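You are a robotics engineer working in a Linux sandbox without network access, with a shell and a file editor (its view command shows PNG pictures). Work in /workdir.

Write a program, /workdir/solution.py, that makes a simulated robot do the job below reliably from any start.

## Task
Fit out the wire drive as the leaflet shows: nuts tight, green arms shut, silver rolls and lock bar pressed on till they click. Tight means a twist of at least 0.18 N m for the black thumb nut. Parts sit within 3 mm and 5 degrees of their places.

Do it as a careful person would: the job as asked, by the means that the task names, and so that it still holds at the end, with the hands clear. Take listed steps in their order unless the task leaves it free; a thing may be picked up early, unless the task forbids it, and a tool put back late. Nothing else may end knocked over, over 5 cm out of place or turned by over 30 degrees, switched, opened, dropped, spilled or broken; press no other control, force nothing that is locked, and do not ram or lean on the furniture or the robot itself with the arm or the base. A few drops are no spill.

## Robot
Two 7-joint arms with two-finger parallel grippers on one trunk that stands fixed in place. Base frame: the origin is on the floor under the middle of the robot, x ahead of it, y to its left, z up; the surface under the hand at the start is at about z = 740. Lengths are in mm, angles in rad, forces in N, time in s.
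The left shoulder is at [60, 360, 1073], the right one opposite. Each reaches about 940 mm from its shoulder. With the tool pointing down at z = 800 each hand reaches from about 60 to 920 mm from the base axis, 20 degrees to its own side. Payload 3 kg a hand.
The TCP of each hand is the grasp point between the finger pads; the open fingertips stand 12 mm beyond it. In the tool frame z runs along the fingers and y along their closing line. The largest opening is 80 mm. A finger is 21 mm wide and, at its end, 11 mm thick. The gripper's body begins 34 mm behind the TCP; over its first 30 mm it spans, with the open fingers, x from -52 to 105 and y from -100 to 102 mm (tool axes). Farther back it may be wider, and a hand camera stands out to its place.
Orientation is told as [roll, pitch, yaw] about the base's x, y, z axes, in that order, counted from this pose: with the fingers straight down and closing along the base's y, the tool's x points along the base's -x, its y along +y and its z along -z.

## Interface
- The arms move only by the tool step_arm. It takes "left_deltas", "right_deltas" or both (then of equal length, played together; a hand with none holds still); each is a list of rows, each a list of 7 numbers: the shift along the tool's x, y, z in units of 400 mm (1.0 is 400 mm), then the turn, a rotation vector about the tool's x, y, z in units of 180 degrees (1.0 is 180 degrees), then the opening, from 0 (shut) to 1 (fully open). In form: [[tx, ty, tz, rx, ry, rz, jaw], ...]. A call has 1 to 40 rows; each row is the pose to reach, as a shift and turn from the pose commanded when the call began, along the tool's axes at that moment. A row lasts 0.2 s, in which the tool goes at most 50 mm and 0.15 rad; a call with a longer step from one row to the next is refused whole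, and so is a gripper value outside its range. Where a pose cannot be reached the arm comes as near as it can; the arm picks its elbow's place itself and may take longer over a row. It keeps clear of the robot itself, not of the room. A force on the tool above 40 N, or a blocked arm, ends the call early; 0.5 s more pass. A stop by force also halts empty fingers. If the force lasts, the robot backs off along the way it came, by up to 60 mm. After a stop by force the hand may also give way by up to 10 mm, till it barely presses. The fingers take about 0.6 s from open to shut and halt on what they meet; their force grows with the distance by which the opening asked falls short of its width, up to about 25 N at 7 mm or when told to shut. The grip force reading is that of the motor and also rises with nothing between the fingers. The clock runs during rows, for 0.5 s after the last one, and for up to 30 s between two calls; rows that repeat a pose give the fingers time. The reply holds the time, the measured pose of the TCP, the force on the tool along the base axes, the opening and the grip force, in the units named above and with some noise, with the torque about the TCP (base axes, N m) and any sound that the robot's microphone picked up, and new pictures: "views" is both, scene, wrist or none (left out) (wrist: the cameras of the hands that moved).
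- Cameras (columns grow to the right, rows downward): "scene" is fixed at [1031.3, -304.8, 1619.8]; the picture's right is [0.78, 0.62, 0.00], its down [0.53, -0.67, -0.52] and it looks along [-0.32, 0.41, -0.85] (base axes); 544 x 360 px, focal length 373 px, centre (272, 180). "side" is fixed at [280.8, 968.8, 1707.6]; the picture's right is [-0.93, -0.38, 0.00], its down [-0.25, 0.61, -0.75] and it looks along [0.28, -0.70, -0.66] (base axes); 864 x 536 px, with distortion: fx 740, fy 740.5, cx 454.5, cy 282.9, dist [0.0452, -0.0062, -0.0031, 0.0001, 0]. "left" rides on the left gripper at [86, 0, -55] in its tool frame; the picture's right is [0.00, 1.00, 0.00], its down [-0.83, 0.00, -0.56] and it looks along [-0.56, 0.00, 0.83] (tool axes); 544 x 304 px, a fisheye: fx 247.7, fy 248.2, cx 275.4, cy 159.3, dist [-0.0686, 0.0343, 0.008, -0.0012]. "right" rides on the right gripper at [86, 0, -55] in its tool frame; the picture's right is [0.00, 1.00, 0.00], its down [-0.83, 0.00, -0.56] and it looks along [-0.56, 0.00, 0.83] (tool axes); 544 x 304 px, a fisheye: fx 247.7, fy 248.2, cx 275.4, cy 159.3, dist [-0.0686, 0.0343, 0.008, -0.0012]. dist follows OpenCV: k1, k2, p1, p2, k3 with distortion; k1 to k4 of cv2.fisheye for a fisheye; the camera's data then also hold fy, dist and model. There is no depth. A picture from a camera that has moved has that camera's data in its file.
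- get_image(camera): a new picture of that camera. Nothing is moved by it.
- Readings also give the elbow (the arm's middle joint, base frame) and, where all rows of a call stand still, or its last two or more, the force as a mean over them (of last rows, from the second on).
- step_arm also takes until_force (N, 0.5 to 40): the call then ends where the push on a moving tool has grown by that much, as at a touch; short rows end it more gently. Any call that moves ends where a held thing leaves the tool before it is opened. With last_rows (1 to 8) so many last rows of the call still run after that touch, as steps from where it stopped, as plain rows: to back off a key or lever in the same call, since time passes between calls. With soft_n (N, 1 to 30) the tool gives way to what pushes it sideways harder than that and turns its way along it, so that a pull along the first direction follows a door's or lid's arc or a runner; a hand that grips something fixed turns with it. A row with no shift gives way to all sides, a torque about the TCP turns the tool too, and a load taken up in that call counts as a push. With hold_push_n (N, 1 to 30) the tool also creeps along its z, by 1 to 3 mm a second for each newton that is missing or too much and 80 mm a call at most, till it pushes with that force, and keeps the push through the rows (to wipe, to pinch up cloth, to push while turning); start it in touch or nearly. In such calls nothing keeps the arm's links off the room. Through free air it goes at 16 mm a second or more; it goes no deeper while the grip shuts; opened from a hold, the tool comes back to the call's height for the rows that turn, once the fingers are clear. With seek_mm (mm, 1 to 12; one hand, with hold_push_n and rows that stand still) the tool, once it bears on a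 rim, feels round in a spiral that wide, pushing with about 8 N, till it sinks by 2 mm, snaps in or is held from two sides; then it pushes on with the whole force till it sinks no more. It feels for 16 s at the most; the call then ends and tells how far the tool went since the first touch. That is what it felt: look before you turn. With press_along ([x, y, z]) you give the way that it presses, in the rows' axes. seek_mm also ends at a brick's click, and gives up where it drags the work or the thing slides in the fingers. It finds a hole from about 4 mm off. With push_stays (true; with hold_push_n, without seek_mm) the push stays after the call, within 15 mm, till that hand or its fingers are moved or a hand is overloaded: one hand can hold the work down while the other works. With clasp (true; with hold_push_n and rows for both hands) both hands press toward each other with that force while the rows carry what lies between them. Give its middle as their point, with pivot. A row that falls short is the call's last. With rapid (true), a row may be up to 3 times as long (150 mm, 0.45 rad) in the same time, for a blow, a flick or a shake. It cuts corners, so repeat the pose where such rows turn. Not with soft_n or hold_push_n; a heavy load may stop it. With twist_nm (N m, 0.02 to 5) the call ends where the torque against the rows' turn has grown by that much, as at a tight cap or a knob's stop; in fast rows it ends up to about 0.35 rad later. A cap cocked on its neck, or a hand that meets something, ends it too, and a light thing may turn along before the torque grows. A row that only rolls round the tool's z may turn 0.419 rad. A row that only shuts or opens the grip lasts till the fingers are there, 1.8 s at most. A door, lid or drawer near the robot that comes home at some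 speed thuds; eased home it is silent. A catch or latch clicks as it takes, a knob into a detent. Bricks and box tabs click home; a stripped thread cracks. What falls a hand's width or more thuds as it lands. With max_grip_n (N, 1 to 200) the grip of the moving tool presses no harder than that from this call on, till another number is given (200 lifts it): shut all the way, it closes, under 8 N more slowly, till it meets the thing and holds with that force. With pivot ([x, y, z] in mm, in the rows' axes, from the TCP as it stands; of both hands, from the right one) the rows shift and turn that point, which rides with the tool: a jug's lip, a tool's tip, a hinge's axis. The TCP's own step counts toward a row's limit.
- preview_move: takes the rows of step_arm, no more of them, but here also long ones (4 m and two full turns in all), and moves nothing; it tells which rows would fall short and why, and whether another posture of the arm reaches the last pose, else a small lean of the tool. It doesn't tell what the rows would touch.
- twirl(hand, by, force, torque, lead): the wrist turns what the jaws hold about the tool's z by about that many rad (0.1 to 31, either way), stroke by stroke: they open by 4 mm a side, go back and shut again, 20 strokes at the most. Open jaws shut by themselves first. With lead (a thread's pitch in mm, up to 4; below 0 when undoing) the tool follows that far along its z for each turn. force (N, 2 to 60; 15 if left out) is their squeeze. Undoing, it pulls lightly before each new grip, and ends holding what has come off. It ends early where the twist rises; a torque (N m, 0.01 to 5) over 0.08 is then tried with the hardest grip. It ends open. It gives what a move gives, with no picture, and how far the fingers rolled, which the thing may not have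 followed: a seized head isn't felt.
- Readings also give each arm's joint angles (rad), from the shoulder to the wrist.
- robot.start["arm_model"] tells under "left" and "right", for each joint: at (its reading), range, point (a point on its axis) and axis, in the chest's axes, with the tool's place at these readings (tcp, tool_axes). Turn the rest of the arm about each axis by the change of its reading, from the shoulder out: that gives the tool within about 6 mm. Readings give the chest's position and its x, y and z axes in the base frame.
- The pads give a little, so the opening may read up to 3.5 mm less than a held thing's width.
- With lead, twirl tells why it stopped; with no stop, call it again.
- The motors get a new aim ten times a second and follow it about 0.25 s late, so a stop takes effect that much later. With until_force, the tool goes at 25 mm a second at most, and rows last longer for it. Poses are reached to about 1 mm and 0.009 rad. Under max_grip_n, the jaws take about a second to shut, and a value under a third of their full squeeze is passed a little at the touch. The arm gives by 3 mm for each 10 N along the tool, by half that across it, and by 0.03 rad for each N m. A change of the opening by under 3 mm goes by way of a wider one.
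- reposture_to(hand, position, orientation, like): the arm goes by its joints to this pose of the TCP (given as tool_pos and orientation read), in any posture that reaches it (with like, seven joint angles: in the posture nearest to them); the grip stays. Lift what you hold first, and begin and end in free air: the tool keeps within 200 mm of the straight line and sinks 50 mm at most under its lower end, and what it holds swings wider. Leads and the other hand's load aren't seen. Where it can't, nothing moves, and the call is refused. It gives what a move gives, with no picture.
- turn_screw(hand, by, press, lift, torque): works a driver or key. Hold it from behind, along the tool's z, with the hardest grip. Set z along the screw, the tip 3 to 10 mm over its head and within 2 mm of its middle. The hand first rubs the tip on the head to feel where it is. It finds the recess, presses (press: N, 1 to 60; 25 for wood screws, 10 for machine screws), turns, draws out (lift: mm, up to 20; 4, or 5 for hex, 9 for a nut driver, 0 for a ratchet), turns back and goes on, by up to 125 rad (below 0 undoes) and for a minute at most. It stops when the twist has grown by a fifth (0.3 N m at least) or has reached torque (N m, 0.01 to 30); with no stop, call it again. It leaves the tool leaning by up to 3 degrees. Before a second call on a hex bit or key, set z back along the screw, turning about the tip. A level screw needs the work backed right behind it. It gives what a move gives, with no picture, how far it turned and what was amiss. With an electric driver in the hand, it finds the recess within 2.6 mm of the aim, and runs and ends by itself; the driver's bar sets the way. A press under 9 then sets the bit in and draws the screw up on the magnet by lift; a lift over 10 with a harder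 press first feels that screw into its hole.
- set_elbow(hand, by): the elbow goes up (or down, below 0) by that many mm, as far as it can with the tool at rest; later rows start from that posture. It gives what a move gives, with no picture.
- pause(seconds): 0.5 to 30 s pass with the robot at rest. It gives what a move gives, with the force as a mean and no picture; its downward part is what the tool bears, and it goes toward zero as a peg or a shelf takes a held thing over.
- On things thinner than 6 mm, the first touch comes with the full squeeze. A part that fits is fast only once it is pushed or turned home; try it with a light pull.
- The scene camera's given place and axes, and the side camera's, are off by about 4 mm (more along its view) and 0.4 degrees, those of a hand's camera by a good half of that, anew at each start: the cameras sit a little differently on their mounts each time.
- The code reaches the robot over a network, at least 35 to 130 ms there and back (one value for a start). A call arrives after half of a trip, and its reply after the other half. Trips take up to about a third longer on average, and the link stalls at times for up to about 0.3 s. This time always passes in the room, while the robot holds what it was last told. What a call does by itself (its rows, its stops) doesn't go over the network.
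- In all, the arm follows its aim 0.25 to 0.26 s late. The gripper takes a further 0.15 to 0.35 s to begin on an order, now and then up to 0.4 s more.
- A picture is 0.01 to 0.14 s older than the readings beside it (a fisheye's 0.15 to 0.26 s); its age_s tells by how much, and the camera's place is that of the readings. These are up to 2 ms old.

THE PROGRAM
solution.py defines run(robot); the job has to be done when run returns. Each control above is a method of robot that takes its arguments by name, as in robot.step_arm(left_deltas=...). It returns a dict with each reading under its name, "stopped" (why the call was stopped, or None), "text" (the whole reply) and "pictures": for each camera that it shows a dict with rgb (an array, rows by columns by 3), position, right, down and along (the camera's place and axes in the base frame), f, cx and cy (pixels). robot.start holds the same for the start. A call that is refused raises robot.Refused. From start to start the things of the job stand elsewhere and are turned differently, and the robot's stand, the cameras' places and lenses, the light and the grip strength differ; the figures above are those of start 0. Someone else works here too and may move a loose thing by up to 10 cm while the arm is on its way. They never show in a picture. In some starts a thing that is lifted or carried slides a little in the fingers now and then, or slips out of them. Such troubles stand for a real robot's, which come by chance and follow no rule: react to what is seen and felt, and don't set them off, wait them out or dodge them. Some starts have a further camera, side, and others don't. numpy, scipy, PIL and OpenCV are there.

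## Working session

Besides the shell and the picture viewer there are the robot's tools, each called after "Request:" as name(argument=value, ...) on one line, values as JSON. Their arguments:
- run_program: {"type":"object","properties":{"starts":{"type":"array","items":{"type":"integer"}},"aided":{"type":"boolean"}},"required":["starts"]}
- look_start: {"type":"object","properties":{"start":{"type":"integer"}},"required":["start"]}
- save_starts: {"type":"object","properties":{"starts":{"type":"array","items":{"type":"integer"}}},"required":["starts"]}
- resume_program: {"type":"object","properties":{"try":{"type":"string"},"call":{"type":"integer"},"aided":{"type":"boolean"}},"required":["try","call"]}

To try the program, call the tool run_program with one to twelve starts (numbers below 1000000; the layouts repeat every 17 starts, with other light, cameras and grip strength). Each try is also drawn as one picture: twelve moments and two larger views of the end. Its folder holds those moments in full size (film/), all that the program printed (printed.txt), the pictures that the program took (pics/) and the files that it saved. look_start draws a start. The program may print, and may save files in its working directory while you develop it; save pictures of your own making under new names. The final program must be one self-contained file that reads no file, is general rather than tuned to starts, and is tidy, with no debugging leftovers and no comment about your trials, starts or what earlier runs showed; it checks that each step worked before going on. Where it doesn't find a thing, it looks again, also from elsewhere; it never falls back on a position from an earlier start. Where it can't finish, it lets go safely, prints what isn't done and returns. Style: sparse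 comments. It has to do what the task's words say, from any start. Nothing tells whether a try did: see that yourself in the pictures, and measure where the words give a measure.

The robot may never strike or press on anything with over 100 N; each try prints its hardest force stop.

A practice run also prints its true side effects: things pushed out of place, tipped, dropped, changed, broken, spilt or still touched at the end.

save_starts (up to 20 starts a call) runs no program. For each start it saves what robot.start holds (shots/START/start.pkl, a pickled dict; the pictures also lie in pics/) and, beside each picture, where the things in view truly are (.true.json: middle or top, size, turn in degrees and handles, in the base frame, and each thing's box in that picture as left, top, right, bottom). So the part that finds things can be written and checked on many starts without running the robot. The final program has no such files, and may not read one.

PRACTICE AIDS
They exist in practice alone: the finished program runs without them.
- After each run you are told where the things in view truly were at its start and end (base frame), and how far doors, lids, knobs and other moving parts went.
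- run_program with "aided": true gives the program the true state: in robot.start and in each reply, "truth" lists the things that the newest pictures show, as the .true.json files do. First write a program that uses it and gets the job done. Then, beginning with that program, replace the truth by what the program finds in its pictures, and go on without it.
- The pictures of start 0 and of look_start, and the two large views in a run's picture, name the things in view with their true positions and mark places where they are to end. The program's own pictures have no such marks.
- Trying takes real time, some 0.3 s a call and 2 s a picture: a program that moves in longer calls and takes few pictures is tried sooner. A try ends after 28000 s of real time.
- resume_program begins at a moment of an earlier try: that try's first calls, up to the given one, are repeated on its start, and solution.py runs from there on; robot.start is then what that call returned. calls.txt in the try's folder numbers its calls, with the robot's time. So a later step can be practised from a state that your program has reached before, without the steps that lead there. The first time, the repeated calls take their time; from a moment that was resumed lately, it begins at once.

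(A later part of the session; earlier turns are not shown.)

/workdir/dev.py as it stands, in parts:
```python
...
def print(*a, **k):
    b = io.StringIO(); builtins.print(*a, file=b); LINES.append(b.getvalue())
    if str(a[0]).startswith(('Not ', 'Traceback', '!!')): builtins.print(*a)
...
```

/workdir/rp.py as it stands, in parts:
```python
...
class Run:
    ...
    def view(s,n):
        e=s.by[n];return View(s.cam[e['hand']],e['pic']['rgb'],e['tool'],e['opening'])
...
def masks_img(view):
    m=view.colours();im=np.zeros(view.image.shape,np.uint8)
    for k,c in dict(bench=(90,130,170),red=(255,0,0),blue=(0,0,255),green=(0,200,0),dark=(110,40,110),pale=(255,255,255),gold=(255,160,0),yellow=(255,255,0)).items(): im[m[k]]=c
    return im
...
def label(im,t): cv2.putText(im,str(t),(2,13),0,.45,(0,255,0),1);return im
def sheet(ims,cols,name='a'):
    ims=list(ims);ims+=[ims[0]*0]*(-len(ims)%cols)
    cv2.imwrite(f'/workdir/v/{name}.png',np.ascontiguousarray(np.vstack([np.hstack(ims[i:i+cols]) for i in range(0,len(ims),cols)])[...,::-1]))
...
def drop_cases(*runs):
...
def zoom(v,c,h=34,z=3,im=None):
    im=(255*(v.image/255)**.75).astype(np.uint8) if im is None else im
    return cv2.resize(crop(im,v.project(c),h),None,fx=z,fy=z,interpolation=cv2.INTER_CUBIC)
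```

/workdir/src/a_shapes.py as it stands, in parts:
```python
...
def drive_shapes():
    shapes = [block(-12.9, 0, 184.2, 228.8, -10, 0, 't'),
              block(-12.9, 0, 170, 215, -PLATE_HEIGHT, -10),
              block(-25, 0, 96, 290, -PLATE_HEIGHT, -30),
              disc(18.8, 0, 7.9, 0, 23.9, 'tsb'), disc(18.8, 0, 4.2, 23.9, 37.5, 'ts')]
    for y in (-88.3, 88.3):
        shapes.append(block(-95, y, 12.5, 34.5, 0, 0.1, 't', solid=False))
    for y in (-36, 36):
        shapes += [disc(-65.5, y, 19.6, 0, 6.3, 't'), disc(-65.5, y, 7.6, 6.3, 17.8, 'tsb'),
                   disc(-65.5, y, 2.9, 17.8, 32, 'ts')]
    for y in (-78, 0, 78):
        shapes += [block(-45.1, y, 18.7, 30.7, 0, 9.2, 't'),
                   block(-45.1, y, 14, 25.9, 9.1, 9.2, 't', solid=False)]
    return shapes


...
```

```bash
cd /workdir && cat src/e_job.py
```

```text
# ---------------------------------------------------------------- planning grasps

@dataclass(eq=False)
class Grasp:
    hand: Hand
    stance: np.ndarray
    final: bool
    cost: float
    opening: float = 0.0


def grasp_options(part, leaning):
    """Yields stances with their awkwardness; a part can be fitted with a grasp of 0."""
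    kind = part.kind
    if kind.round:
        turns = [(yaw, 0) for yaw in np.arange(0, PI, PI / 18)]
    else:
        skews = np.arange(-7, 8) * 0.12 if kind is BAR else np.arange(-5, 7) * PI / 12
        turns = [(heading(part.pose[:3, 0]) + skew, min(1.5 * abs(skew), 0.1 + 1.5 * (PI / 2 - abs(skew))))
                 for skew in skews]
    shifts = (0, -24, 24) if kind is BAR else (0,)
    leans = [(0, 0, 0)]
    if leaning:
        leans = itertools.product((-0.56, -0.46, -0.35, -0.2, -0.1, 0, 0.1, 0.2, 0.35, 0.5, 0.65, 0.8, 0.95, 1.1),
                                  np.arange(-3, 4) * 0.15, (0, 4))
    for (pitch, roll, lift), (yaw, skewed), shift in itertools.product(leans, turns, shifts):
        if abs(roll) < kind.size[2] / 70:
            centre = apply(part.pose, (shift, 0, 0)) + [0, 0, kind.grip_height + lift]
            awkward = abs(pitch) + 1.5 * abs(roll) + lift / 20 + abs(shift) / 80 + skewed
            for half_turns in range(-2, 3):
                yield stance_at(*centre, yaw + half_turns * PI, pitch, roll), awkward


def fit_fingers(grasp, part, bench):
    """Sets the grasp's opening and keeps its tips off the bench; tells whether the pads get a hold."""
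    body = apply(part.pose, part.kind.filling)
    sweep = apply(inverse(tool_frame(grasp.stance)), np.vstack([body - [0, 0, t] for t in (0, 6, 12, 18)]))
    between = sweep[(np.abs(sweep[:, 0]) < 14) & (sweep[:, 2] < 14)]
    grasp.opening = min(80.0, 2 * np.abs(between[:, 1]).max(initial=0) + 14)
    lowest = apply(tool_frame(grasp.stance), finger_points(grasp.opening))[:, 2].min()
    grasp.stance[2] += max(0, bench + 2.5 - lowest)
    tips = apply(tool_frame(grasp.stance), lattice((0,), np.array([-0.5, 0.5]) * part.kind.size[1], (12,)))
    return grasp.opening < 80 and tips[:, 2].max() < body[:, 2].max() - 4.5


# ---------------------------------------------------------------- the job

class Job:
    def __init__(self, robot):
        self.robot = robot
        self.left, self.right = Hand(robot, 'left'), Hand(robot, 'right')
        self.scene = Scene(bench=740.0)
        self.failed_grasps = []

    # ---- looking

    def over_drive(self, x, y, z, yaw=0.0, pitch=0.0):
        drive = self.scene.drive
        return stance_at(*apply(drive, (x, y, z)), heading(drive[:3, 0]) + yaw, pitch)

    def parking(self, hand):
        return stance_at(430, hand.side * 520, self.scene.bench + 260)

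    def park(self, hand):
        if length(hand.stance[:3] - self.parking(hand)[:3]) > 30:
            hand.travel(self.parking(hand), self.scene.heights())

    def go(self, hand, stance, **options):
        """Travels to the stance, with the other hand out of the way."""
        self.park(self.right if hand is self.left else self.left)
        return hand.travel(stance, self.scene.heights(), **options)

    def look_from(self, hand, stance):
        lacking = 10 - hand.clearance(self.scene.heights(), stance)
        self.go(hand, raised(stance, max(lacking, 0)), views='wrist')
        return hand.view()

    def find_drive(self):
        scene, left = self.scene, self.left
        self.right.move(self.parking(self.right))
        for x, y in ((640, 80), (560, 330), (560, -120), (480, 80), (700, 330)):
            left.move(stance_at(x, y, scene.bench + 270), views='wrist')
            view = left.view()
            if scene.spot_drive(view) and scene.fit_drive([view], (6, 4, 2), place=True) > 0.5:
                break
            scene.drive = left.camera.bench_tint = None
        else:
            raise GiveUp('the drive was not found')
        scene.note(view)
        stances = [(-10, 0, 115, 1.2, 0), (-50, 0, 130, 0, -0.35), (-80, 0, 110, 0, 0.35),
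                   (-20, 30, 105, -PI / 2, 0), (-40, 10, 120, -2.7, -0.2)]
        views = [view] + [self.look_from(left, self.over_drive(*stance)) for stance in stances]
        if scene.fit_drive(views, (8, 5, 3, 2, 2), place=True, mount=True) < 0.6:
            raise GiveUp('the drive could not be measured')
        scene.loose, scene.paper_edge = [], scene.paper_edge[:0]
        for view in views:
            scene.note(view)

    def lookouts(self):
        places = [(-130, 250), (10, 250), (-130, -200), (0, -200), (0, -370), (-130, -370),
                  (-230, 30), (-130, 420), (10, 420)]
        stances = [self.over_drive(x, y, 160) for x, y in places]
        stances += [self.over_drive(x, side * 260, 150, -side * PI / 2) for side in (1, -1) for x in (-120, 20)]
        stances += [self.over_drive(20, 60, 130, yaw) for yaw in (-1.2, 1.2)]
        stances += [self.over_drive(-130, y, 140, -2.8) for y in (0, 250)]
        return [(self.left if stance[1] > 0 else self.right, stance) for stance in stances]

    def lookouts_over(self, spot):
        hand = self.left if spot[1] > -40 else self.right
        return [(hand, hand.drawn_in(stance_at(*spot[:2], self.scene.bench + 150, hand.side * yaw), 770))
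                for yaw in (0, -1.4, -2.8, 1.3)]

    def search(self, lookouts, found):
        """Looks from one place after another until found() holds."""
        for hand, stance in lookouts:
            if not found() and hand.reaches(stance):
                self.scene.note(self.look_from(hand, stance))

    def survey(self):
        scene, lookouts = self.scene, self.lookouts
        self.find_drive()
        self.search(lookouts()[:2], lambda: False)
        view = self.look_from(self.right, self.over_drive(-70, -40, 130, 0.6))
        scene.fit_drive([view], (10, 6, 3, 2), mount=True)
        self.search(lookouts()[2:4], lambda: False)
        self.search(lookouts()[4:], lambda: all(scene.missing(kind) <= 0 for kind in KINDS))

    # ---- fetching

    def plan_grasp(self, part, heights, leaning):
        options = []
        for stance, awkward in grasp_options(part, leaning):
            for hand in (self.left, self.right) if leaning else (self.left,):
                final = hand is self.left and awkward == 0
                if -3.8 < hand.side * stance[3] < 2.7 and (final or leaning):
                    cost = awkward + (0 if final else 1) + 0.03 * abs(stance[3] + hand.side * 0.8)
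                    options.append(Grasp(hand, stance.copy(), final, cost))
        best = None
        for grasp in sorted(options, key=lambda grasp: grasp.cost):
            if best and grasp.cost >= best.cost:
                break
            if any(grasp.hand is failed.hand and length(grasp.stance[:2] - failed.stance[:2]) < 8
                   and length(grasp.stance[3:] - failed.stance[3:]) < 0.3 for failed in self.failed_grasps):
                continue
            if not (grasp.hand.reaches(grasp.stance) and fit_fingers(grasp, part, self.scene.bench)):
                continue
            for spare, wide, extra in ((0, True, 0), (0, False, 0.2), (6, False, 0.5)):
                if clearance(heights, grasp.stance, grasp.opening - spare, wide=wide) > 1:
                    grasp.opening -= spare
                    grasp.cost += extra
                    best = grasp if not best or grasp.cost < best.cost else best
                    break
        return best

    def grasp_for(self, part):
        heights = self.scene.heights(without=part)
        return self.plan_grasp(part, heights, False) or self.plan_grasp(part, heights, True)

    def confirm(self, part, grasp):
        """Looks at the part from close by; returns it anew if it lies where it was last seen."""
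        scene = self.scene
        grasp.hand.jaw = grasp.opening
        hover = raised(grasp.stance, 20)
        hover[:3] -= 45 * tool_frame(hover)[:3, 2]
        around = self.lookouts_over(part.centre)
        for hand, stance in [(grasp.hand, hover)] + around:
            for new in scene.note(self.look_from(hand, stance)):
                if new.overlaps(part) or part.overlaps(new):
                    scene.loose = [old for old in scene.loose if not old.overlaps(new)] + [new]
                    return new if new.kind is part.kind and length(new.centre - part.centre) < 3.5 else None
            if part not in scene.loose:
                break
        scene.loose = [old for old in scene.loose if old is not part]
        self.search(around, lambda: scene.missing(part.kind) <= 0)
        return None

    def fetch(self, kind):
        """Ends with a part of this kind held squarely in the upright left hand."""
        def plans():
            return [(part, grasp) for part in self.scene.loose
                    if part.kind is kind and (grasp := self.grasp_for(part))]

        for _ in range(12):
            choice = plans()
            if not choice:
                self.search(self.lookouts(), plans)
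                choice = plans()
            if not choice:
                raise GiveUp(f'no {kind.name} was found within reach')
            part = self.confirm(*min(choice, key=lambda plan: plan[1].cost - plan[0].score))
            grasp = part and self.grasp_for(part)
            if grasp and self.pick(part, grasp):
                if grasp.final:
                    return
                self.bring_closer(grasp)
        raise GiveUp(f'the {kind.name} could not be picked up')

    def pick(self, part, grasp):
        hand = grasp.hand
        hand.jaw = grasp.opening
        self.scene.loose.remove(part)
        over = raised(grasp.stance, 12 + part.kind.size[2] / 2)
        over[2] = max(over[2], grasp.stance[2] + 20)
        down = self.go(hand, over) and hand.move(grasp.stance, step=4, until_force=6)
        if down:
            hand.set_jaw(0, views='wrist')
        narrow = part.kind.size[1]
        if not down or not narrow - 4 < hand.opening < (narrow + 2 if grasp.final else grasp.opening - 4):
            self.failed_grasps.append(grasp)
            self.scene.loose.append(part)
            hand.set_jaw(grasp.opening)
            hand.rise(45)
            return False
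        # The pads centre the part and turn it square to themselves.
        held = inverse(hand.tool) @ part.pose
        across = np.argmax(np.abs(held[1, :2])) if hand.opening > narrow + 4 and part.kind is not BAR else 1
        normal = held[:3, :2] @ held[1, :2] if part.kind.round else held[:3, across] * np.sign(held[1, across])
        held = nudge((0, 0, 0), Rotation.align_vectors([(0, 1, 0)], [normal])[0].as_rotvec()) @ held
        held[1, 3] = 0
        hand.load = Part(part.kind, held)
        return True

    def holding(self, hand):
        if hand.load and hand.opening < hand.load.kind.size[1] - 5:
            hand.load = None
        return hand.load is not None

    def free_spot(self, grasp):
        """A stance that sets the load down where the left hand can take it, or else nearer."""
        scene, hand = self.scene, grasp.hand
        heights = scene.heights()
        bare = ndimage.binary_closing(scene.free, iterations=3) & (heights[0] < scene.bench + 1)
        room = ndimage.distance_transform_edt(bare) * CELL
        spots = MAP_POINTS[::6, ::6][room[::6, ::6] > hand.load.kind.size[0] / 2 + 22]
        beyond = np.maximum(length(spots - self.left.shoulder[:2]) - 765, 0)
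        costs = length(spots - grasp.stance[:2]) + 4 * beyond - np.minimum(map_value(room, spots), 70)
        level = stance_at(0, 0, 0, *grasp.stance[3:5])
        points = np.vstack([apply(hand.load.pose, hand.load.kind.corners), finger_points(hand.opening + 10)])
        level[2] = scene.bench - apply(tool_frame(level), points)[:, 2].min()
        fallback = None
        for spot in spots[np.argsort(costs)][:250]:
            for turn in (0, -0.4, 0.4, -0.8, 0.8):
                stance = level + stance_at(*spot, 0, turn)
                if not hand.reaches(stance) or clearance(heights, stance, hand.opening + 10, wide=True) < -0.5:
                    continue
                placed = Part(hand.load.kind, tool_frame(stance) @ hand.load.pose)
                if self.plan_grasp(placed, heights, False):
                    return stance
                fallback = stance if fallback is None else fallback
                break
        if fallback is None:
            raise GiveUp(f'there is no room to set the {hand.load.kind.name} down')
        return fallback

    def bring_closer(self, grasp):
        hand, stance = grasp.hand, self.free_spot(grasp)
        self.go(hand, raised(stance, 8), views='wrist')
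        if self.holding(hand):
            hand.move(raised(stance, -5), step=2, until_force=3)
            pose = hand.tool @ hand.load.pose
            rest = frame(*pose[:2, 3], self.scene.bench + hand.load.kind.size[2] / 2, heading(pose[:3, 0]))
            self.scene.loose.append(Part(hand.load.kind, rest, 0.7))
        self.release(hand, 10)

    def release(self, hand, gap):
        hand.load = None
        hand.set_jaw(hand.opening + gap)
        hand.rise(40)

    # ---- fitting

    def seating_stance(self, seat, yaw):
        """The stance that brings the load to its place."""
        offset = apply(tool_frame(stance_at(0, 0, 0, yaw)), self.left.load.centre)
        return stance_at(*self.scene.seat_pose(seat)[:3, 3] - offset, yaw)

    def seating_yaw(self, seat):
        hand = self.left
        yaws = heading(self.scene.drive[:3, 0]) + seat.hand_yaw + np.array([-PI, 0])
        return min(yaws, key=lambda yaw: abs(yaw - hand.stance[3]) - 9 * hand.reaches(self.seating_stance(seat, yaw)))

    def insert(self, seat):
        """Brings the load home; tells whether it got there."""
        hand = self.left
        home = self.seating_stance(seat, self.seating_yaw(seat))
        self.go(hand, raised(home, seat.lead_in + 6), views='wrist')
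        above = raised(home, seat.lead_in + 3)
        home[2] += 6 * (seat.kind is NUT)
        for _ in range(2):
            if not self.holding(hand):
                return False
            hand.move(raised(home, -2), step=2.5, until_force=4)
            clicked = hand.heard('snap')
            if hand.tool[2, 3] > home[2] + 2:
                clicked |= hand.press(5, rows=8)
            if hand.tool[2, 3] > home[2] + 2:
                clicked |= hand.press(max(8, seat.push), seek_mm=4)
            clicked |= hand.press(seat.push)
            print('   DEPTH', seat.label, hand.tool[:3, 3] - home[:3], clicked)
            if hand.tool[2, 3] < home[2] + 2 and (clicked or not seat.clicks):
                return True
            hand.move(np.r_[hand.stance[:2], above[2], hand.stance[3:]], step=4)
        return False

    def tighten(self):
        hand = self.left
        for _ in range(6):
            hand.read(self.robot.twirl(hand=hand.name, by=31, force=15, torque=0.27, lead=1.0))
            hand.aim, hand.jaw = hand.tool, min(80.0, hand.opening)
            if 'torque asked' in (hand.reply['stopped'] or ''):
                return True
            hand.move(stance_at(*hand.stance[:4]))
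        return False

    def fit(self, seat):
        hand = self.left
        for _ in range(4):
            self.fetch(seat.kind)
            if self.insert(seat) and (seat.kind is not NUT or self.tighten()):
                self.release(hand, 8)
                self.scene.fitted[seat] = Part(seat.kind, self.scene.seat_pose(seat))
                hand.view()
                return
            if self.holding(hand):
                self.bring_closer(Grasp(hand, hand.stance, True, 0))
        raise GiveUp(f'the {seat.label} would not go on')

    def pusher(self, side, angle, gap=0.0):
        """The stance at which the shut fingertips stand behind an arm's roll pin."""
        pin = ROLL_PIN * [1, side]
        back = side * np.array([-pin[1], pin[0]]) / length(pin)
        pose = self.scene.drive @ arm_frame(side, angle) @ frame(*pin, 23, heading(back)) @ frame(14.5 + gap)
        stances = [stance_at(*pose[:3, 3], heading(pose[:3, 0]), pitch) for pitch in np.arange(0, -0.3, -0.02)]
        return next((stance for stance in stances if self.left.reaches(stance, 4)), stances[-1])

    def shut_arm(self, side):
        hand, scene = self.left, self.scene
        for _ in range(4):
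            angle = scene.arm_angles[side]
            start = self.pusher(side, angle, gap=5)
            hand.jaw = 0
            self.go(hand, raised(start, 24))
            if hand.move(start, step=4, until_force=6):
                angles = np.r_[np.arange(angle + 0.04, 0.08, -0.05), np.arange(0.08, -0.09, -0.015)]
                hand.play([self.pusher(side, at) for at in angles], until_force=6)
                hand.move(self.pusher(side, 0, gap=4), step=3)
                scene.arm_angles[side] = 0.0
            hand.rise(40)
            hand.jaw = 80
            scene.fit_drive([self.look_from(hand, self.over_drive(-10, side * 30, 100, -PI / 2))], (6, 3, 2))
            if abs(scene.arm_angles[side]) < 0.025:
                return
        raise GiveUp('an arm would not shut')

    def do(self):
        self.survey()
        for seat in GOLD_SEATS + NUT_SEATS + GUIDE_SEATS:
            self.fit(seat)
        for side in ARMS:
            self.shut_arm(side)
        for seat in SILVER_SEATS + [BAR_SEAT]:
            self.fit(seat)
        self.look_from(self.left, self.over_drive(-40, 0, 130))
        self.park(self.left)


def run(robot):
    job = Job(robot)
    try:
        job.do()
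    except GiveUp as reason:
        print('Not finished:', reason)
```

```bash
cd /workdir && cat dev.py mk.sh mke.sh lg.sh drops.py rp.py t12.py
```

```text
# ======== development harness ========
import pickle, time, traceback
np.set_printoptions(precision=1, suppress=True, linewidth=220)
NAMES = {'gold drive roll': GOLD, 'black thumb nut': NUT, 'blue wire guide': BLUE, 'yellow wire guide': YELLOW, 'white wire guide': WHITE, 'silver pressure roll': SILVER, 'red lock bar': BAR}
_SKIP = ('time_s', 'left_', 'right_', 'chest', 'left joints', 'right joints', 'stops so far', 'stopped in')
LOG = []; CTX = ['']; JOB = []; LINES = []
import builtins, io
def print(*a, **k):
    b = io.StringIO(); builtins.print(*a, file=b); LINES.append(b.getvalue())
    if str(a[0]).startswith(('Not ', 'Traceback', '!!')): builtins.print(*a)
import inspect, copy
def _where():
    return '>'.join(f.function for f in inspect.stack()[::-1] if f.function not in ('run', '_run', 'do', 'play', '_where', 'call', 'wrapped', '<module>', '<listcomp>') and f.filename == __file__)
def _things(o):
    t = o.get('truth') or []
    return t['things'] if isinstance(t, dict) else t
class Spy:
    def __init__(s, r): s.r = r; s.start = r.start; s.Refused = r.Refused; s.n = 0
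    def __getattr__(s, name):
        def call(**kw):
            o = getattr(s.r, name)(**kw); s.n += 1
            h = 'right' if 'right_deltas' in kw or kw.get('hand') == 'right' else 'left'
            w = _where()
            opt = {k: v for k, v in kw.items() if 'deltas' not in k and k != 'hand'}
            if h + '_tool_pos' in o:
                print(f"#{s.n} {o['time_s']:.0f} {h[0]} {w} {opt or ''} p{o[h+'_tool_pos']} o{o[h+'_orientation']} j{o[h+'_opening']} F{o[h+'_wrist_force']}", (o['stopped'] or '')[:110], [l[:150] for l in o['text'].split('\n') if not l.startswith(_SKIP)] or '')
            if o.get('pictures') and h in o['pictures'] and h + '_orientation' in o:
                job = JOB[0]; hand = getattr(job, h); r, p, y = o[h + '_orientation']
                tool = frame(*o[h + '_tool_pos'], y, p, r) @ TOOL_DOWN
                sc = job.scene
                LOG.append(dict(n=s.n, where=w, hand=h, pic=o['pictures'][h], tool=tool, opening=o[h + '_opening'], truth=_things(o), mount=hand.camera.mount, tint=hand.camera.bench_tint,
                                load=hand.load and (hand.load.kind.name, hand.load.pose), drive=sc.drive, arms=dict(sc.arm_angles), fitted=[q.label for q in sc.fitted], ctx=CTX[0]))
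                if hand.load:
                    est = (tool @ hand.load.pose)[:3, 3]
                    for t in _things(o):
                        if NAMES.get(t['name']) is hand.load.kind and length(est - t['centre']) < 25:
                            d = tool[:3, :3].T @ (t['centre'] - est)
                            print('!! SLID %d' % s.n if length(d) > 2.6 or t['tilt'] > 3 else '   HELD', t['name'], 'off(tool)', d, 'tilt', t['tilt'])
            if JOB and getattr(JOB[0], h).load and o.get('stopped') and 'force' not in o['stopped'] and 'twist' not in o['stopped'] and 'sank' not in o['stopped'] and name == 'step_arm':
                print('!! EVENT', s.n, w[-40:], np.round(o[h + '_tool_pos']), o['stopped'][:70], [(t['name'], t['centre'], t.get('yaw'), t.get('tilt')) for t in _things(s.r.get_image(camera='scene')) if NAMES.get(t['name']) is getattr(JOB[0], h).load.kind])
            return o
        return call
def _wrap(cls, name, after):
    f = getattr(cls, name)
    def wrapped(self, *a, **k):
        r = f(self, *a, **k); after(self, r, *a); return r
    setattr(cls, name, wrapped)
def _noted(sc, found, view):
    T = [t for e in LOG if np.allclose(e['tool'], view.tool) for t in e['truth']]
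    out = []
    for p in found:
        c = [t for t in T if NAMES.get(t['name']) is p.kind and length(p.centre - t['centre']) < 15]
        out.append(f"{p.kind.name.split()[0]} {p.centre[:2]} s{p.score:.2f}" + ((f" e{p.centre[:2] - c[0]['centre'][:2]}" + ('' if p.kind.round else f" {np.degrees(wrap(heading(p.pose[:3,0])-np.radians(c[0]['yaw']),PI)):.0f}d")) if c else ' ?' if T else ''))
    print('   SAW', ' | '.join(out))
_wrap(Scene, 'note', _noted)
_wrap(Scene, 'fit_drive', lambda sc, r, views, *a: print('   DRIVE', np.round(sc.drive[:3, 3], 2).tolist(), round(heading(sc.drive[:3, 0]), 4), {k: round(float(np.degrees(v)), 1) for k, v in sc.arm_angles.items()}, 'share %.2f' % r, 'mount', np.round(views[0].camera.mount[:3, 3], 2).tolist()))
_fit = Job.fit
def fit(self, seat):
    CTX[0] = seat.label; print('== FIT', seat.label); return _fit(self, seat)
Job.fit = fit
_init = Job.__init__
def _ji(self, robot): _init(self, robot); JOB.append(self)
Job.__init__ = _ji
_run = run
def run(robot):
    t0 = time.time()
    try: _run(Spy(robot))
    except Exception: LINES.append(traceback.format_exc()); builtins.print('CRASH', traceback.format_exc()[-220:])
    pickle.dump(LOG, open('log.pkl', 'wb'))
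    open('log.txt', 'w').write(''.join(LINES))
    builtins.print('cpu', round(time.process_time()), 'wall', round(time.time() - t0), 'pics', len(LOG))
#!/bin/sh
# mk.sh [final]
cd /workdir
cat src/*.py > solution.py
[ "$1" = final ] || cat dev.py >> solution.py
python3 -m py_compile solution.py && wc -l solution.py
#!/bin/sh
cd /workdir; ./mk.sh; cat base_exp.py ${1:-exp.py} >> solution.py; python3 -m py_compile solution.py
#!/bin/sh
# lg.sh rundir from to
sed -n "/^#$2 /,/^#$3 /p" runs/$1/log.txt | sed -e 's/fit>fit>//' -e "s/; the commanded.*\['/ ['/" -e "s/; the comm[a-z ]*//" -e 's/stopped in row \([0-9]*\) (left hand):/@\1/' -e 's/the force on the tool changed by as much as was asked/touch/' -e 's/>travel>move//' -e "s/'//g" | cut -c1-${4:-200}

def do(self):
    self.survey()
    sc = self.scene; hand = self.left; r = self.robot
    rng = np.random.default_rng(int(r.start['left_tool_pos'][0] * 10))
    junk = []
    order = [NUT_SEATS[0], GUIDE_SEATS[0], GUIDE_SEATS[1], GUIDE_SEATS[2], NUT_SEATS[1], GOLD_SEATS[0], SILVER_SEATS[0], BAR_SEAT]
    for seat in order:
        CTX[0] = 'fetch'
        try: self.fetch(seat.kind)
        except GiveUp as e: print('!! ', e); continue
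        except Exception: LINES.append(traceback.format_exc()); continue
        before = [t['centre'] for t in _things(r.get_image(camera='scene')) if NAMES.get(t['name']) is seat.kind]
        home = self.seating_stance(seat, self.seating_yaw(seat))
        goal = raised(home, seat.lead_in + 10)
        start = hand.stance; top = max(goal[2], sc.bench + 95)
        hand.move(np.r_[start[:2], top, start[3:]])
        hand.jaw = 0
        a = hand.stance; b = np.r_[goal[:2], top, a[3:]]
        f = rng.uniform(0.1, 0.45) if rng.random() < 0.75 else rng.uniform(0.5, 0.85)
        n = int(length(b[:2] - a[:2]) / 22) + 2
        st = list(np.linspace(a, b, n)[1:]) + [b] * 3
        rows = [np.r_[(s := inverse(hand.aim) @ tool_frame(q))[:3, 3] / 400, rotation_vector(s) / PI, 0 if i < f * n - 2 else 1].tolist() for i, q in enumerate(st)]
        hand.load = None
        hand.read(r.step_arm(left_deltas=rows)); hand.aim = hand.tool; hand.jaw = 80
        hand.rise(60); r.pause(seconds=2)
        T = [t for t in _things(r.get_image(camera='scene')) + _things(r.get_image(camera='left')) if NAMES.get(t['name']) is seat.kind and all(length(np.subtract(t['centre'], c)) > 2 for c in before)]
        if not T: print('!! lost', seat.kind.name); continue
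        t = T[0]; c = np.array(t['centre'])
        print('!!', seat.kind.name.split()[0], '%d %d %d' % tuple(c), 't%d' % t['tilt'])
        sc.leaflet = sc.leaflet; junk.append(([block(0, 0, 40, 40, -20, 16)], frame(*c)))
        CTX[0] = 'drop ' + seat.kind.name + ' %d %d %d' % tuple(c)
        if c[2] < 700: continue
        sc.fitted[Seat('junk', GOLD, (0, 0, 0), 0, 0)] = Part(Kind('junk', 'x', (30, 30, 30), [block(0, 0, 34, 34, -10, 14)], 0), frame(*c))
        h = self.left if c[1] > -40 else self.right
        h.jaw = 80
        for yaw in (1.2, 0, -1.4, -2.8):
            s = h.drawn_in(stance_at(*c[:2], c[2] + 70, h.side * yaw), 770)
            if h.reaches(s): self.look_from(h, s)
        s = h.drawn_in(stance_at(*c[:2] + [0, -70 * h.side], c[2] + 80, -1.57 * h.side), 770)
        if h.reaches(s): self.look_from(h, s)
Job.do = do
import sys,pickle,json,glob,time
exec(''.join(open(f).read() for f in sorted(glob.glob('/workdir/src/*.py'))))
np.set_printoptions(precision=2,suppress=True,linewidth=200)
NAMES={'gold drive roll':GOLD,'black thumb nut':NUT,'blue wire guide':BLUE,'yellow wire guide':YELLOW,'white wire guide':WHITE,'silver pressure roll':SILVER,'red lock bar':BAR}
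KN={k.name:k for k in KINDS}
SEATN={s.label:s for s in GOLD_SEATS+NUT_SEATS+GUIDE_SEATS+SILVER_SEATS+[BAR_SEAT]}
def rundir(r): return r if isinstance(r,str) and '/' in r else glob.glob(f'/workdir/runs/{r}')[0] if isinstance(r,str) else glob.glob(f'/workdir/runs/*_start{r}')[-1]
def rundirs(*p): return sorted(d for q in p for d in glob.glob(f'/workdir/runs/{q}_*'))
class Run:
    def __init__(s,r):
        s.dir=rundir(r);s.log=pickle.load(open(s.dir+'/log.pkl','rb'));s.by={e['n']:e for e in s.log};s.cam={}
        for e in s.log:
            if e['hand'] not in s.cam: s.cam[e['hand']]=Camera(e['pic'],e['tool'])
            if e['tint'] is not None: s.cam[e['hand']].bench_tint=e['tint']
            s.cam[e['hand']].mount=e['mount']
    def view(s,n):
        e=s.by[n];return View(s.cam[e['hand']],e['pic']['rgb'],e['tool'],e['opening'])
    def scene(s,n):
        e=s.by[n];sc=Scene(740);sc.drive=s.log[-1]['drive'];sc.bench=sc.drive[2,3]-40;sc.arm_angles=dict(e['arms'])
        for l in [l for l in e['fitted'] if l in SEATN]: sc.fitted[SEATN[l]]=Part(SEATN[l].kind,sc.seat_pose(SEATN[l]))
        return sc
def masks_img(view):
    m=view.colours();im=np.zeros(view.image.shape,np.uint8)
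    for k,c in dict(bench=(90,130,170),red=(255,0,0),blue=(0,0,255),green=(0,200,0),dark=(110,40,110),pale=(255,255,255),gold=(255,160,0),yellow=(255,255,0)).items(): im[m[k]]=c
    return im
def overlay(view,bodies,z=3,gamma=.75,others=()):
    im=cv2.resize((255*(view.image/255)**gamma).astype(np.uint8),None,fx=z,fy=z,interpolation=cv2.INTER_CUBIC)
    for shapes,pose in bodies:
        for sh in shapes:
            if not sh.edges: continue
            P=apply(pose,sh.edge_points(apply(inverse(pose),view.eye),1.5)[:,:3])
            if not len(P): continue
            for u in (view.project(P[~hidden(P,view.eye,list(bodies)+list(others))])+.5)*z-.5: cv2.circle(im,tuple(int(a*16) for a in u),10,(255,0,255),-1,cv2.LINE_AA,4)
    return im
def crop(im,uv,h,z=1):
    u,v=(np.array(uv)*z).astype(int);h=h*z;im=cv2.copyMakeBorder(im,2*h,2*h,2*h,2*h,0);u=np.clip(u,-h,im.shape[1]-3*h);v=np.clip(v,-h,im.shape[0]-3*h)
    return im[v+h:v+3*h,u+h:u+3*h].copy()
def label(im,t): cv2.putText(im,str(t),(2,13),0,.45,(0,255,0),1);return im
def sheet(ims,cols,name='a'):
    ims=list(ims);ims+=[ims[0]*0]*(-len(ims)%cols)
    cv2.imwrite(f'/workdir/v/{name}.png',np.ascontiguousarray(np.vstack([np.hstack(ims[i:i+cols]) for i in range(0,len(ims),cols)])[...,::-1]))
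class FakeRobot:
    def __init__(s,start=0): s.start=pickle.load(open(f'/workdir/shots/{start}/start.pkl','rb'))
def truth_parts(R):
    T={}
    for e in R.log:
        for t in e['truth']:
            if t['name'] in NAMES: T[tuple(np.round(t['centre']))]=t
    return [Part(NAMES[t['name']],frame(*t['centre'],np.radians(t['yaw']))) for t in T.values()]
def job_from(R,upto=14):
    job=Job(FakeRobot());sc=job.scene=R.scene(R.log[0]['n']);fp=sc.find_parts;sc.find_parts=lambda *a:[]
    for e in R.log:
        if e['n']<upto: sc.note(R.view(e['n']))
    sc.find_parts=fp;sc.loose=truth_parts(R);return job
def map_img(job,part=None,stances=(),z=3):
    sc=job.scene;h=sc.heights()[0]-sc.bench
    im=cv2.applyColorMap(np.clip(h*2.5,0,255).astype(np.uint8),cv2.COLORMAP_VIRIDIS)[...,::-1].copy();im[sc.free&(h<1)]=(90,90,120)
    im=cv2.resize(im,None,fx=z,fy=z,interpolation=0)
    for st,op in stances:
        for P,c in ((finger_points(op),(255,0,0)),(BODY_POINTS,(255,255,255))):
            for q in ((apply(tool_frame(st),P)[:,:2]-MAP_ORIGIN)/CELL+.5)*z: cv2.circle(im,(int(q[1]),int(q[0])),1,c,-1)
    return im[110*z:340*z,170*z:500*z][::-1,::-1].copy()
def drop_cases(*runs):
    out=[]
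    for d in rundirs(*runs):
        R=Run(d);by={}
        for e in R.log:
            if e['ctx'].startswith('drop'): by.setdefault(e['ctx'],[]).append(e)
        for ctx,es in by.items():
            w=ctx.split();k=KN[' '.join(w[1:3])];c=np.array(w[3:],float)
            T=[t for e in es for t in e['truth'] if NAMES.get(t['name']) is k and length(c-t['centre'])<3]
            if T: out.append((R,k,c,T[0],[e['n'] for e in es]))
    return out
def zoom(v,c,h=34,z=3,im=None):
    im=(255*(v.image/255)**.75).astype(np.uint8) if im is None else im
    return cv2.resize(crop(im,v.project(c),h),None,fx=z,fy=z,interpolation=cv2.INTER_CUBIC)
from rp import *
def measure_load(view, load):
    down = -view.tool[2, :3]
    fits = []
    for slide in (0, -3, 3, 6, 9):
        def model(x):
            pose = frame(pitch=x[3]) @ load.pose
            pose[:3, 3] = load.centre + [x[0], x[1], 0] + (slide + x[2]) * down
            return [(load.kind.shapes, view.tool @ pose)]
        x, share = align([view], model, np.array([0.7, 0.7, 3, 0.04]), (5, 3, 2))
        fits.append((share - 0.005 * abs(slide), x, inverse(view.tool) @ model(x)[0][1]))
    return max(fits, key=lambda fit: fit[0])
import collections
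E=collections.defaultdict(list);ims=[]
for d in rundirs('020','021'):
    R=Run(d)
    for e in R.log:
        if not e['load']: continue
        k=KN[e['load'][0]];load=Part(k,e['load'][1]);v=R.view(e['n'])
        est=apply(v.tool,load.centre)
        T=[t for t in e['truth'] if NAMES.get(t['name']) is k and length(est-t['centre'])<20]
        if not T or e['opening']<5: continue
        sh,x,pose=measure_load(v,load)
        tr=apply(inverse(v.tool),T[0]['centre'])
        err=pose[:3,3]-tr; e0=load.centre-tr
        tilt=np.degrees(np.arccos((v.tool@pose)[2,2].clip(-1,1)))
        E[k.name].append(np.r_[e0,err,tilt-T[0]['tilt'],sh])
        if length(e0)>2.6 or length(err)>2.6 or T[0]['tilt']>3 or tilt>4 or sh<.5:
            print(d[-11:],e['n'],k.name,'prior',e0,'fit',err,'tilt %.0f/%d'%(tilt,T[0]['tilt']),'share %.2f'%sh)
            ims.append(label(overlay(v,[(k.shapes,v.tool@pose)],2)[240:560,400:700].copy(),d[-2:]+' %d'%e['n']))
for k,a in E.items():
    a=np.array(a);print(k,len(a),'med',np.median(a,0),'mad',1.48*np.median(abs(a-np.median(a,0)),0))
sheet(ims[:18],6)
```

```bash
cd /workdir && cat > t15.py <<'E'
from rp import *
C=drop_cases('024')
for i,(R,k,c,t,ns) in enumerate(C): print(i,R.dir[-2:],k.name,c.astype(int),'t',t['tilt'],'y',t['yaw'],len(ns),end=' | ' if i%2==0 else '\n')
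print(C[0][3])
E
python3 t15.py
```

```text
0 46 thumb nut [734 252 752] t 0 y -85.0 5 | 1 46 blue guide [758 241 757] t 0 y -99.0 5
2 46 white guide [797 281 752] t 90 y -115.0 5 | 3 46 yellow guide [760 277 757] t 0 y -80.0 5
4 46 thumb nut [658 146 792] t 180 y -56.0 5 | 5 46 gold roll [682 117 789] t 10 y -126.0 5
6 46 silver roll [ 642 -107  746] t 0 y -75.0 5 | 7 46 lock bar [796 -25 794] t 180 y -40.0 5
8 48 thumb nut [688 232 752] t 180 y 92.0 5 | 9 48 blue guide [711 283 746] t 90 y -148.0 5
10 48 white guide [804 189 752] t 90 y -142.0 5 | 11 48 yellow guide [766 230 757] t 0 y -64.0 5
12 48 thumb nut [744 207 754] t 90 y -179.0 5 | 13 48 gold roll [704 260 759] t 3 y -68.0 5
14 48 silver roll [667  69 790] t 168 y 147.0 5 | 15 48 lock bar [680 -60 791] t 90 y -114.0 5
16 49 thumb nut [739 228 776] t 0 y -101.0 5 | 17 49 blue guide [721 202 757] t 180 y 118.0 5
18 49 white guide [733 113 797] t 0 y -85.0 5 | 19 49 yellow guide [797 176 746] t 90 y -105.0 5
20 49 gold roll [698 215 753] t 22 y -87.0 5 | 21 49 silver roll [746   8 786] t 180 y -95.0 5
22 49 lock bar [ 657 -106  748] t 0 y 104.0 5 | 23 52 thumb nut [742 241 752] t 0 y -105.0 5
24 52 blue guide [809 360 757] t 0 y -90.0 5 | 25 52 white guide [798 276 757] t 0 y -87.0 5
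26 52 yellow guide [724 205 757] t 0 y -75.0 5 | 27 52 thumb nut [742  89 792] t 0 y -119.0 5
28 52 gold roll [751 345 746] t 0 y -109.0 5 | 29 52 silver roll [629 -95 746] t 0 y -96.0 5
30 52 lock bar [ 635 -148  751] t 90 y -37.0 5 | 31 54 thumb nut [717 127 797] t 37 y -116.0 5
32 54 blue guide [768 333 746] t 90 y -89.0 5 | 33 54 white guide [787 266 757] t 0 y -98.0 5
34 54 yellow guide [702 268 769] t 0 y -77.0 5 | 35 54 thumb nut [750 269 754] t 90 y 170.0 5
36 54 gold roll [642 229 746] t 0 y -93.0 5 | 37 54 silver roll [746  28 786] t 180 y -37.0 5
38 54 lock bar [ 669 -158  748] t 0 y 114.0 5 | 39 55 thumb nut [703 160 792] t 0 y -117.0 5
40 55 blue guide [729 327 757] t 0 y -66.0 5 | 41 55 white guide [810 157 797] t 0 y -102.0 5
42 55 yellow guide [726 217 746] t 90 y 155.0 5 | 43 55 thumb nut [592  50 752] t 180 y 159.0 5
44 55 silver roll [666 -52 786] t 0 y -81.0 5 | 45 55 lock bar [573 197 748] t 180 y 152.0 5
46 57 thumb nut [663 259 752] t 0 y -116.0 5 | 47 57 blue guide [766 242 757] t 0 y -119.0 5
48 57 white guide [807 177 746] t 90 y -95.0 5 | 49 57 gold roll [652 180 746] t 180 y 100.0 5
50 57 silver roll [ 630 -148  746] t 0 y -126.0 5 | {'name': 'black thumb nut', 'centre': [734.0, 252.0, 752.0], 'size': [28.0, 28.0, 24.0], 'yaw': -85.0, 'tilt': 0, 'foot_top_z': [740.0, 764.0]}
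```

```bash
cd /workdir && sed -i 's/block(-25, 0, 96, 290, -PLATE_HEIGHT, -30)/block(-32, 0, 82, 280, -PLATE_HEIGHT, -35)/' src/a_shapes.py && cat > t16.py <<'E'
from rp import *
C=drop_cases('024')
ims=[]
for i in map(int,sys.argv[1:]):
    R,k,c,t,ns=C[i]
    for n in ns[:4]:
        v=R.view(n)
        ims+=[label(zoom(v,c,40,2),i),zoom(v,c,40,2,masks_img(v))]
sheet(ims,8)
E
python3 t16.py 2 48 12 8 4 18 44
```

```text
(no output)
```

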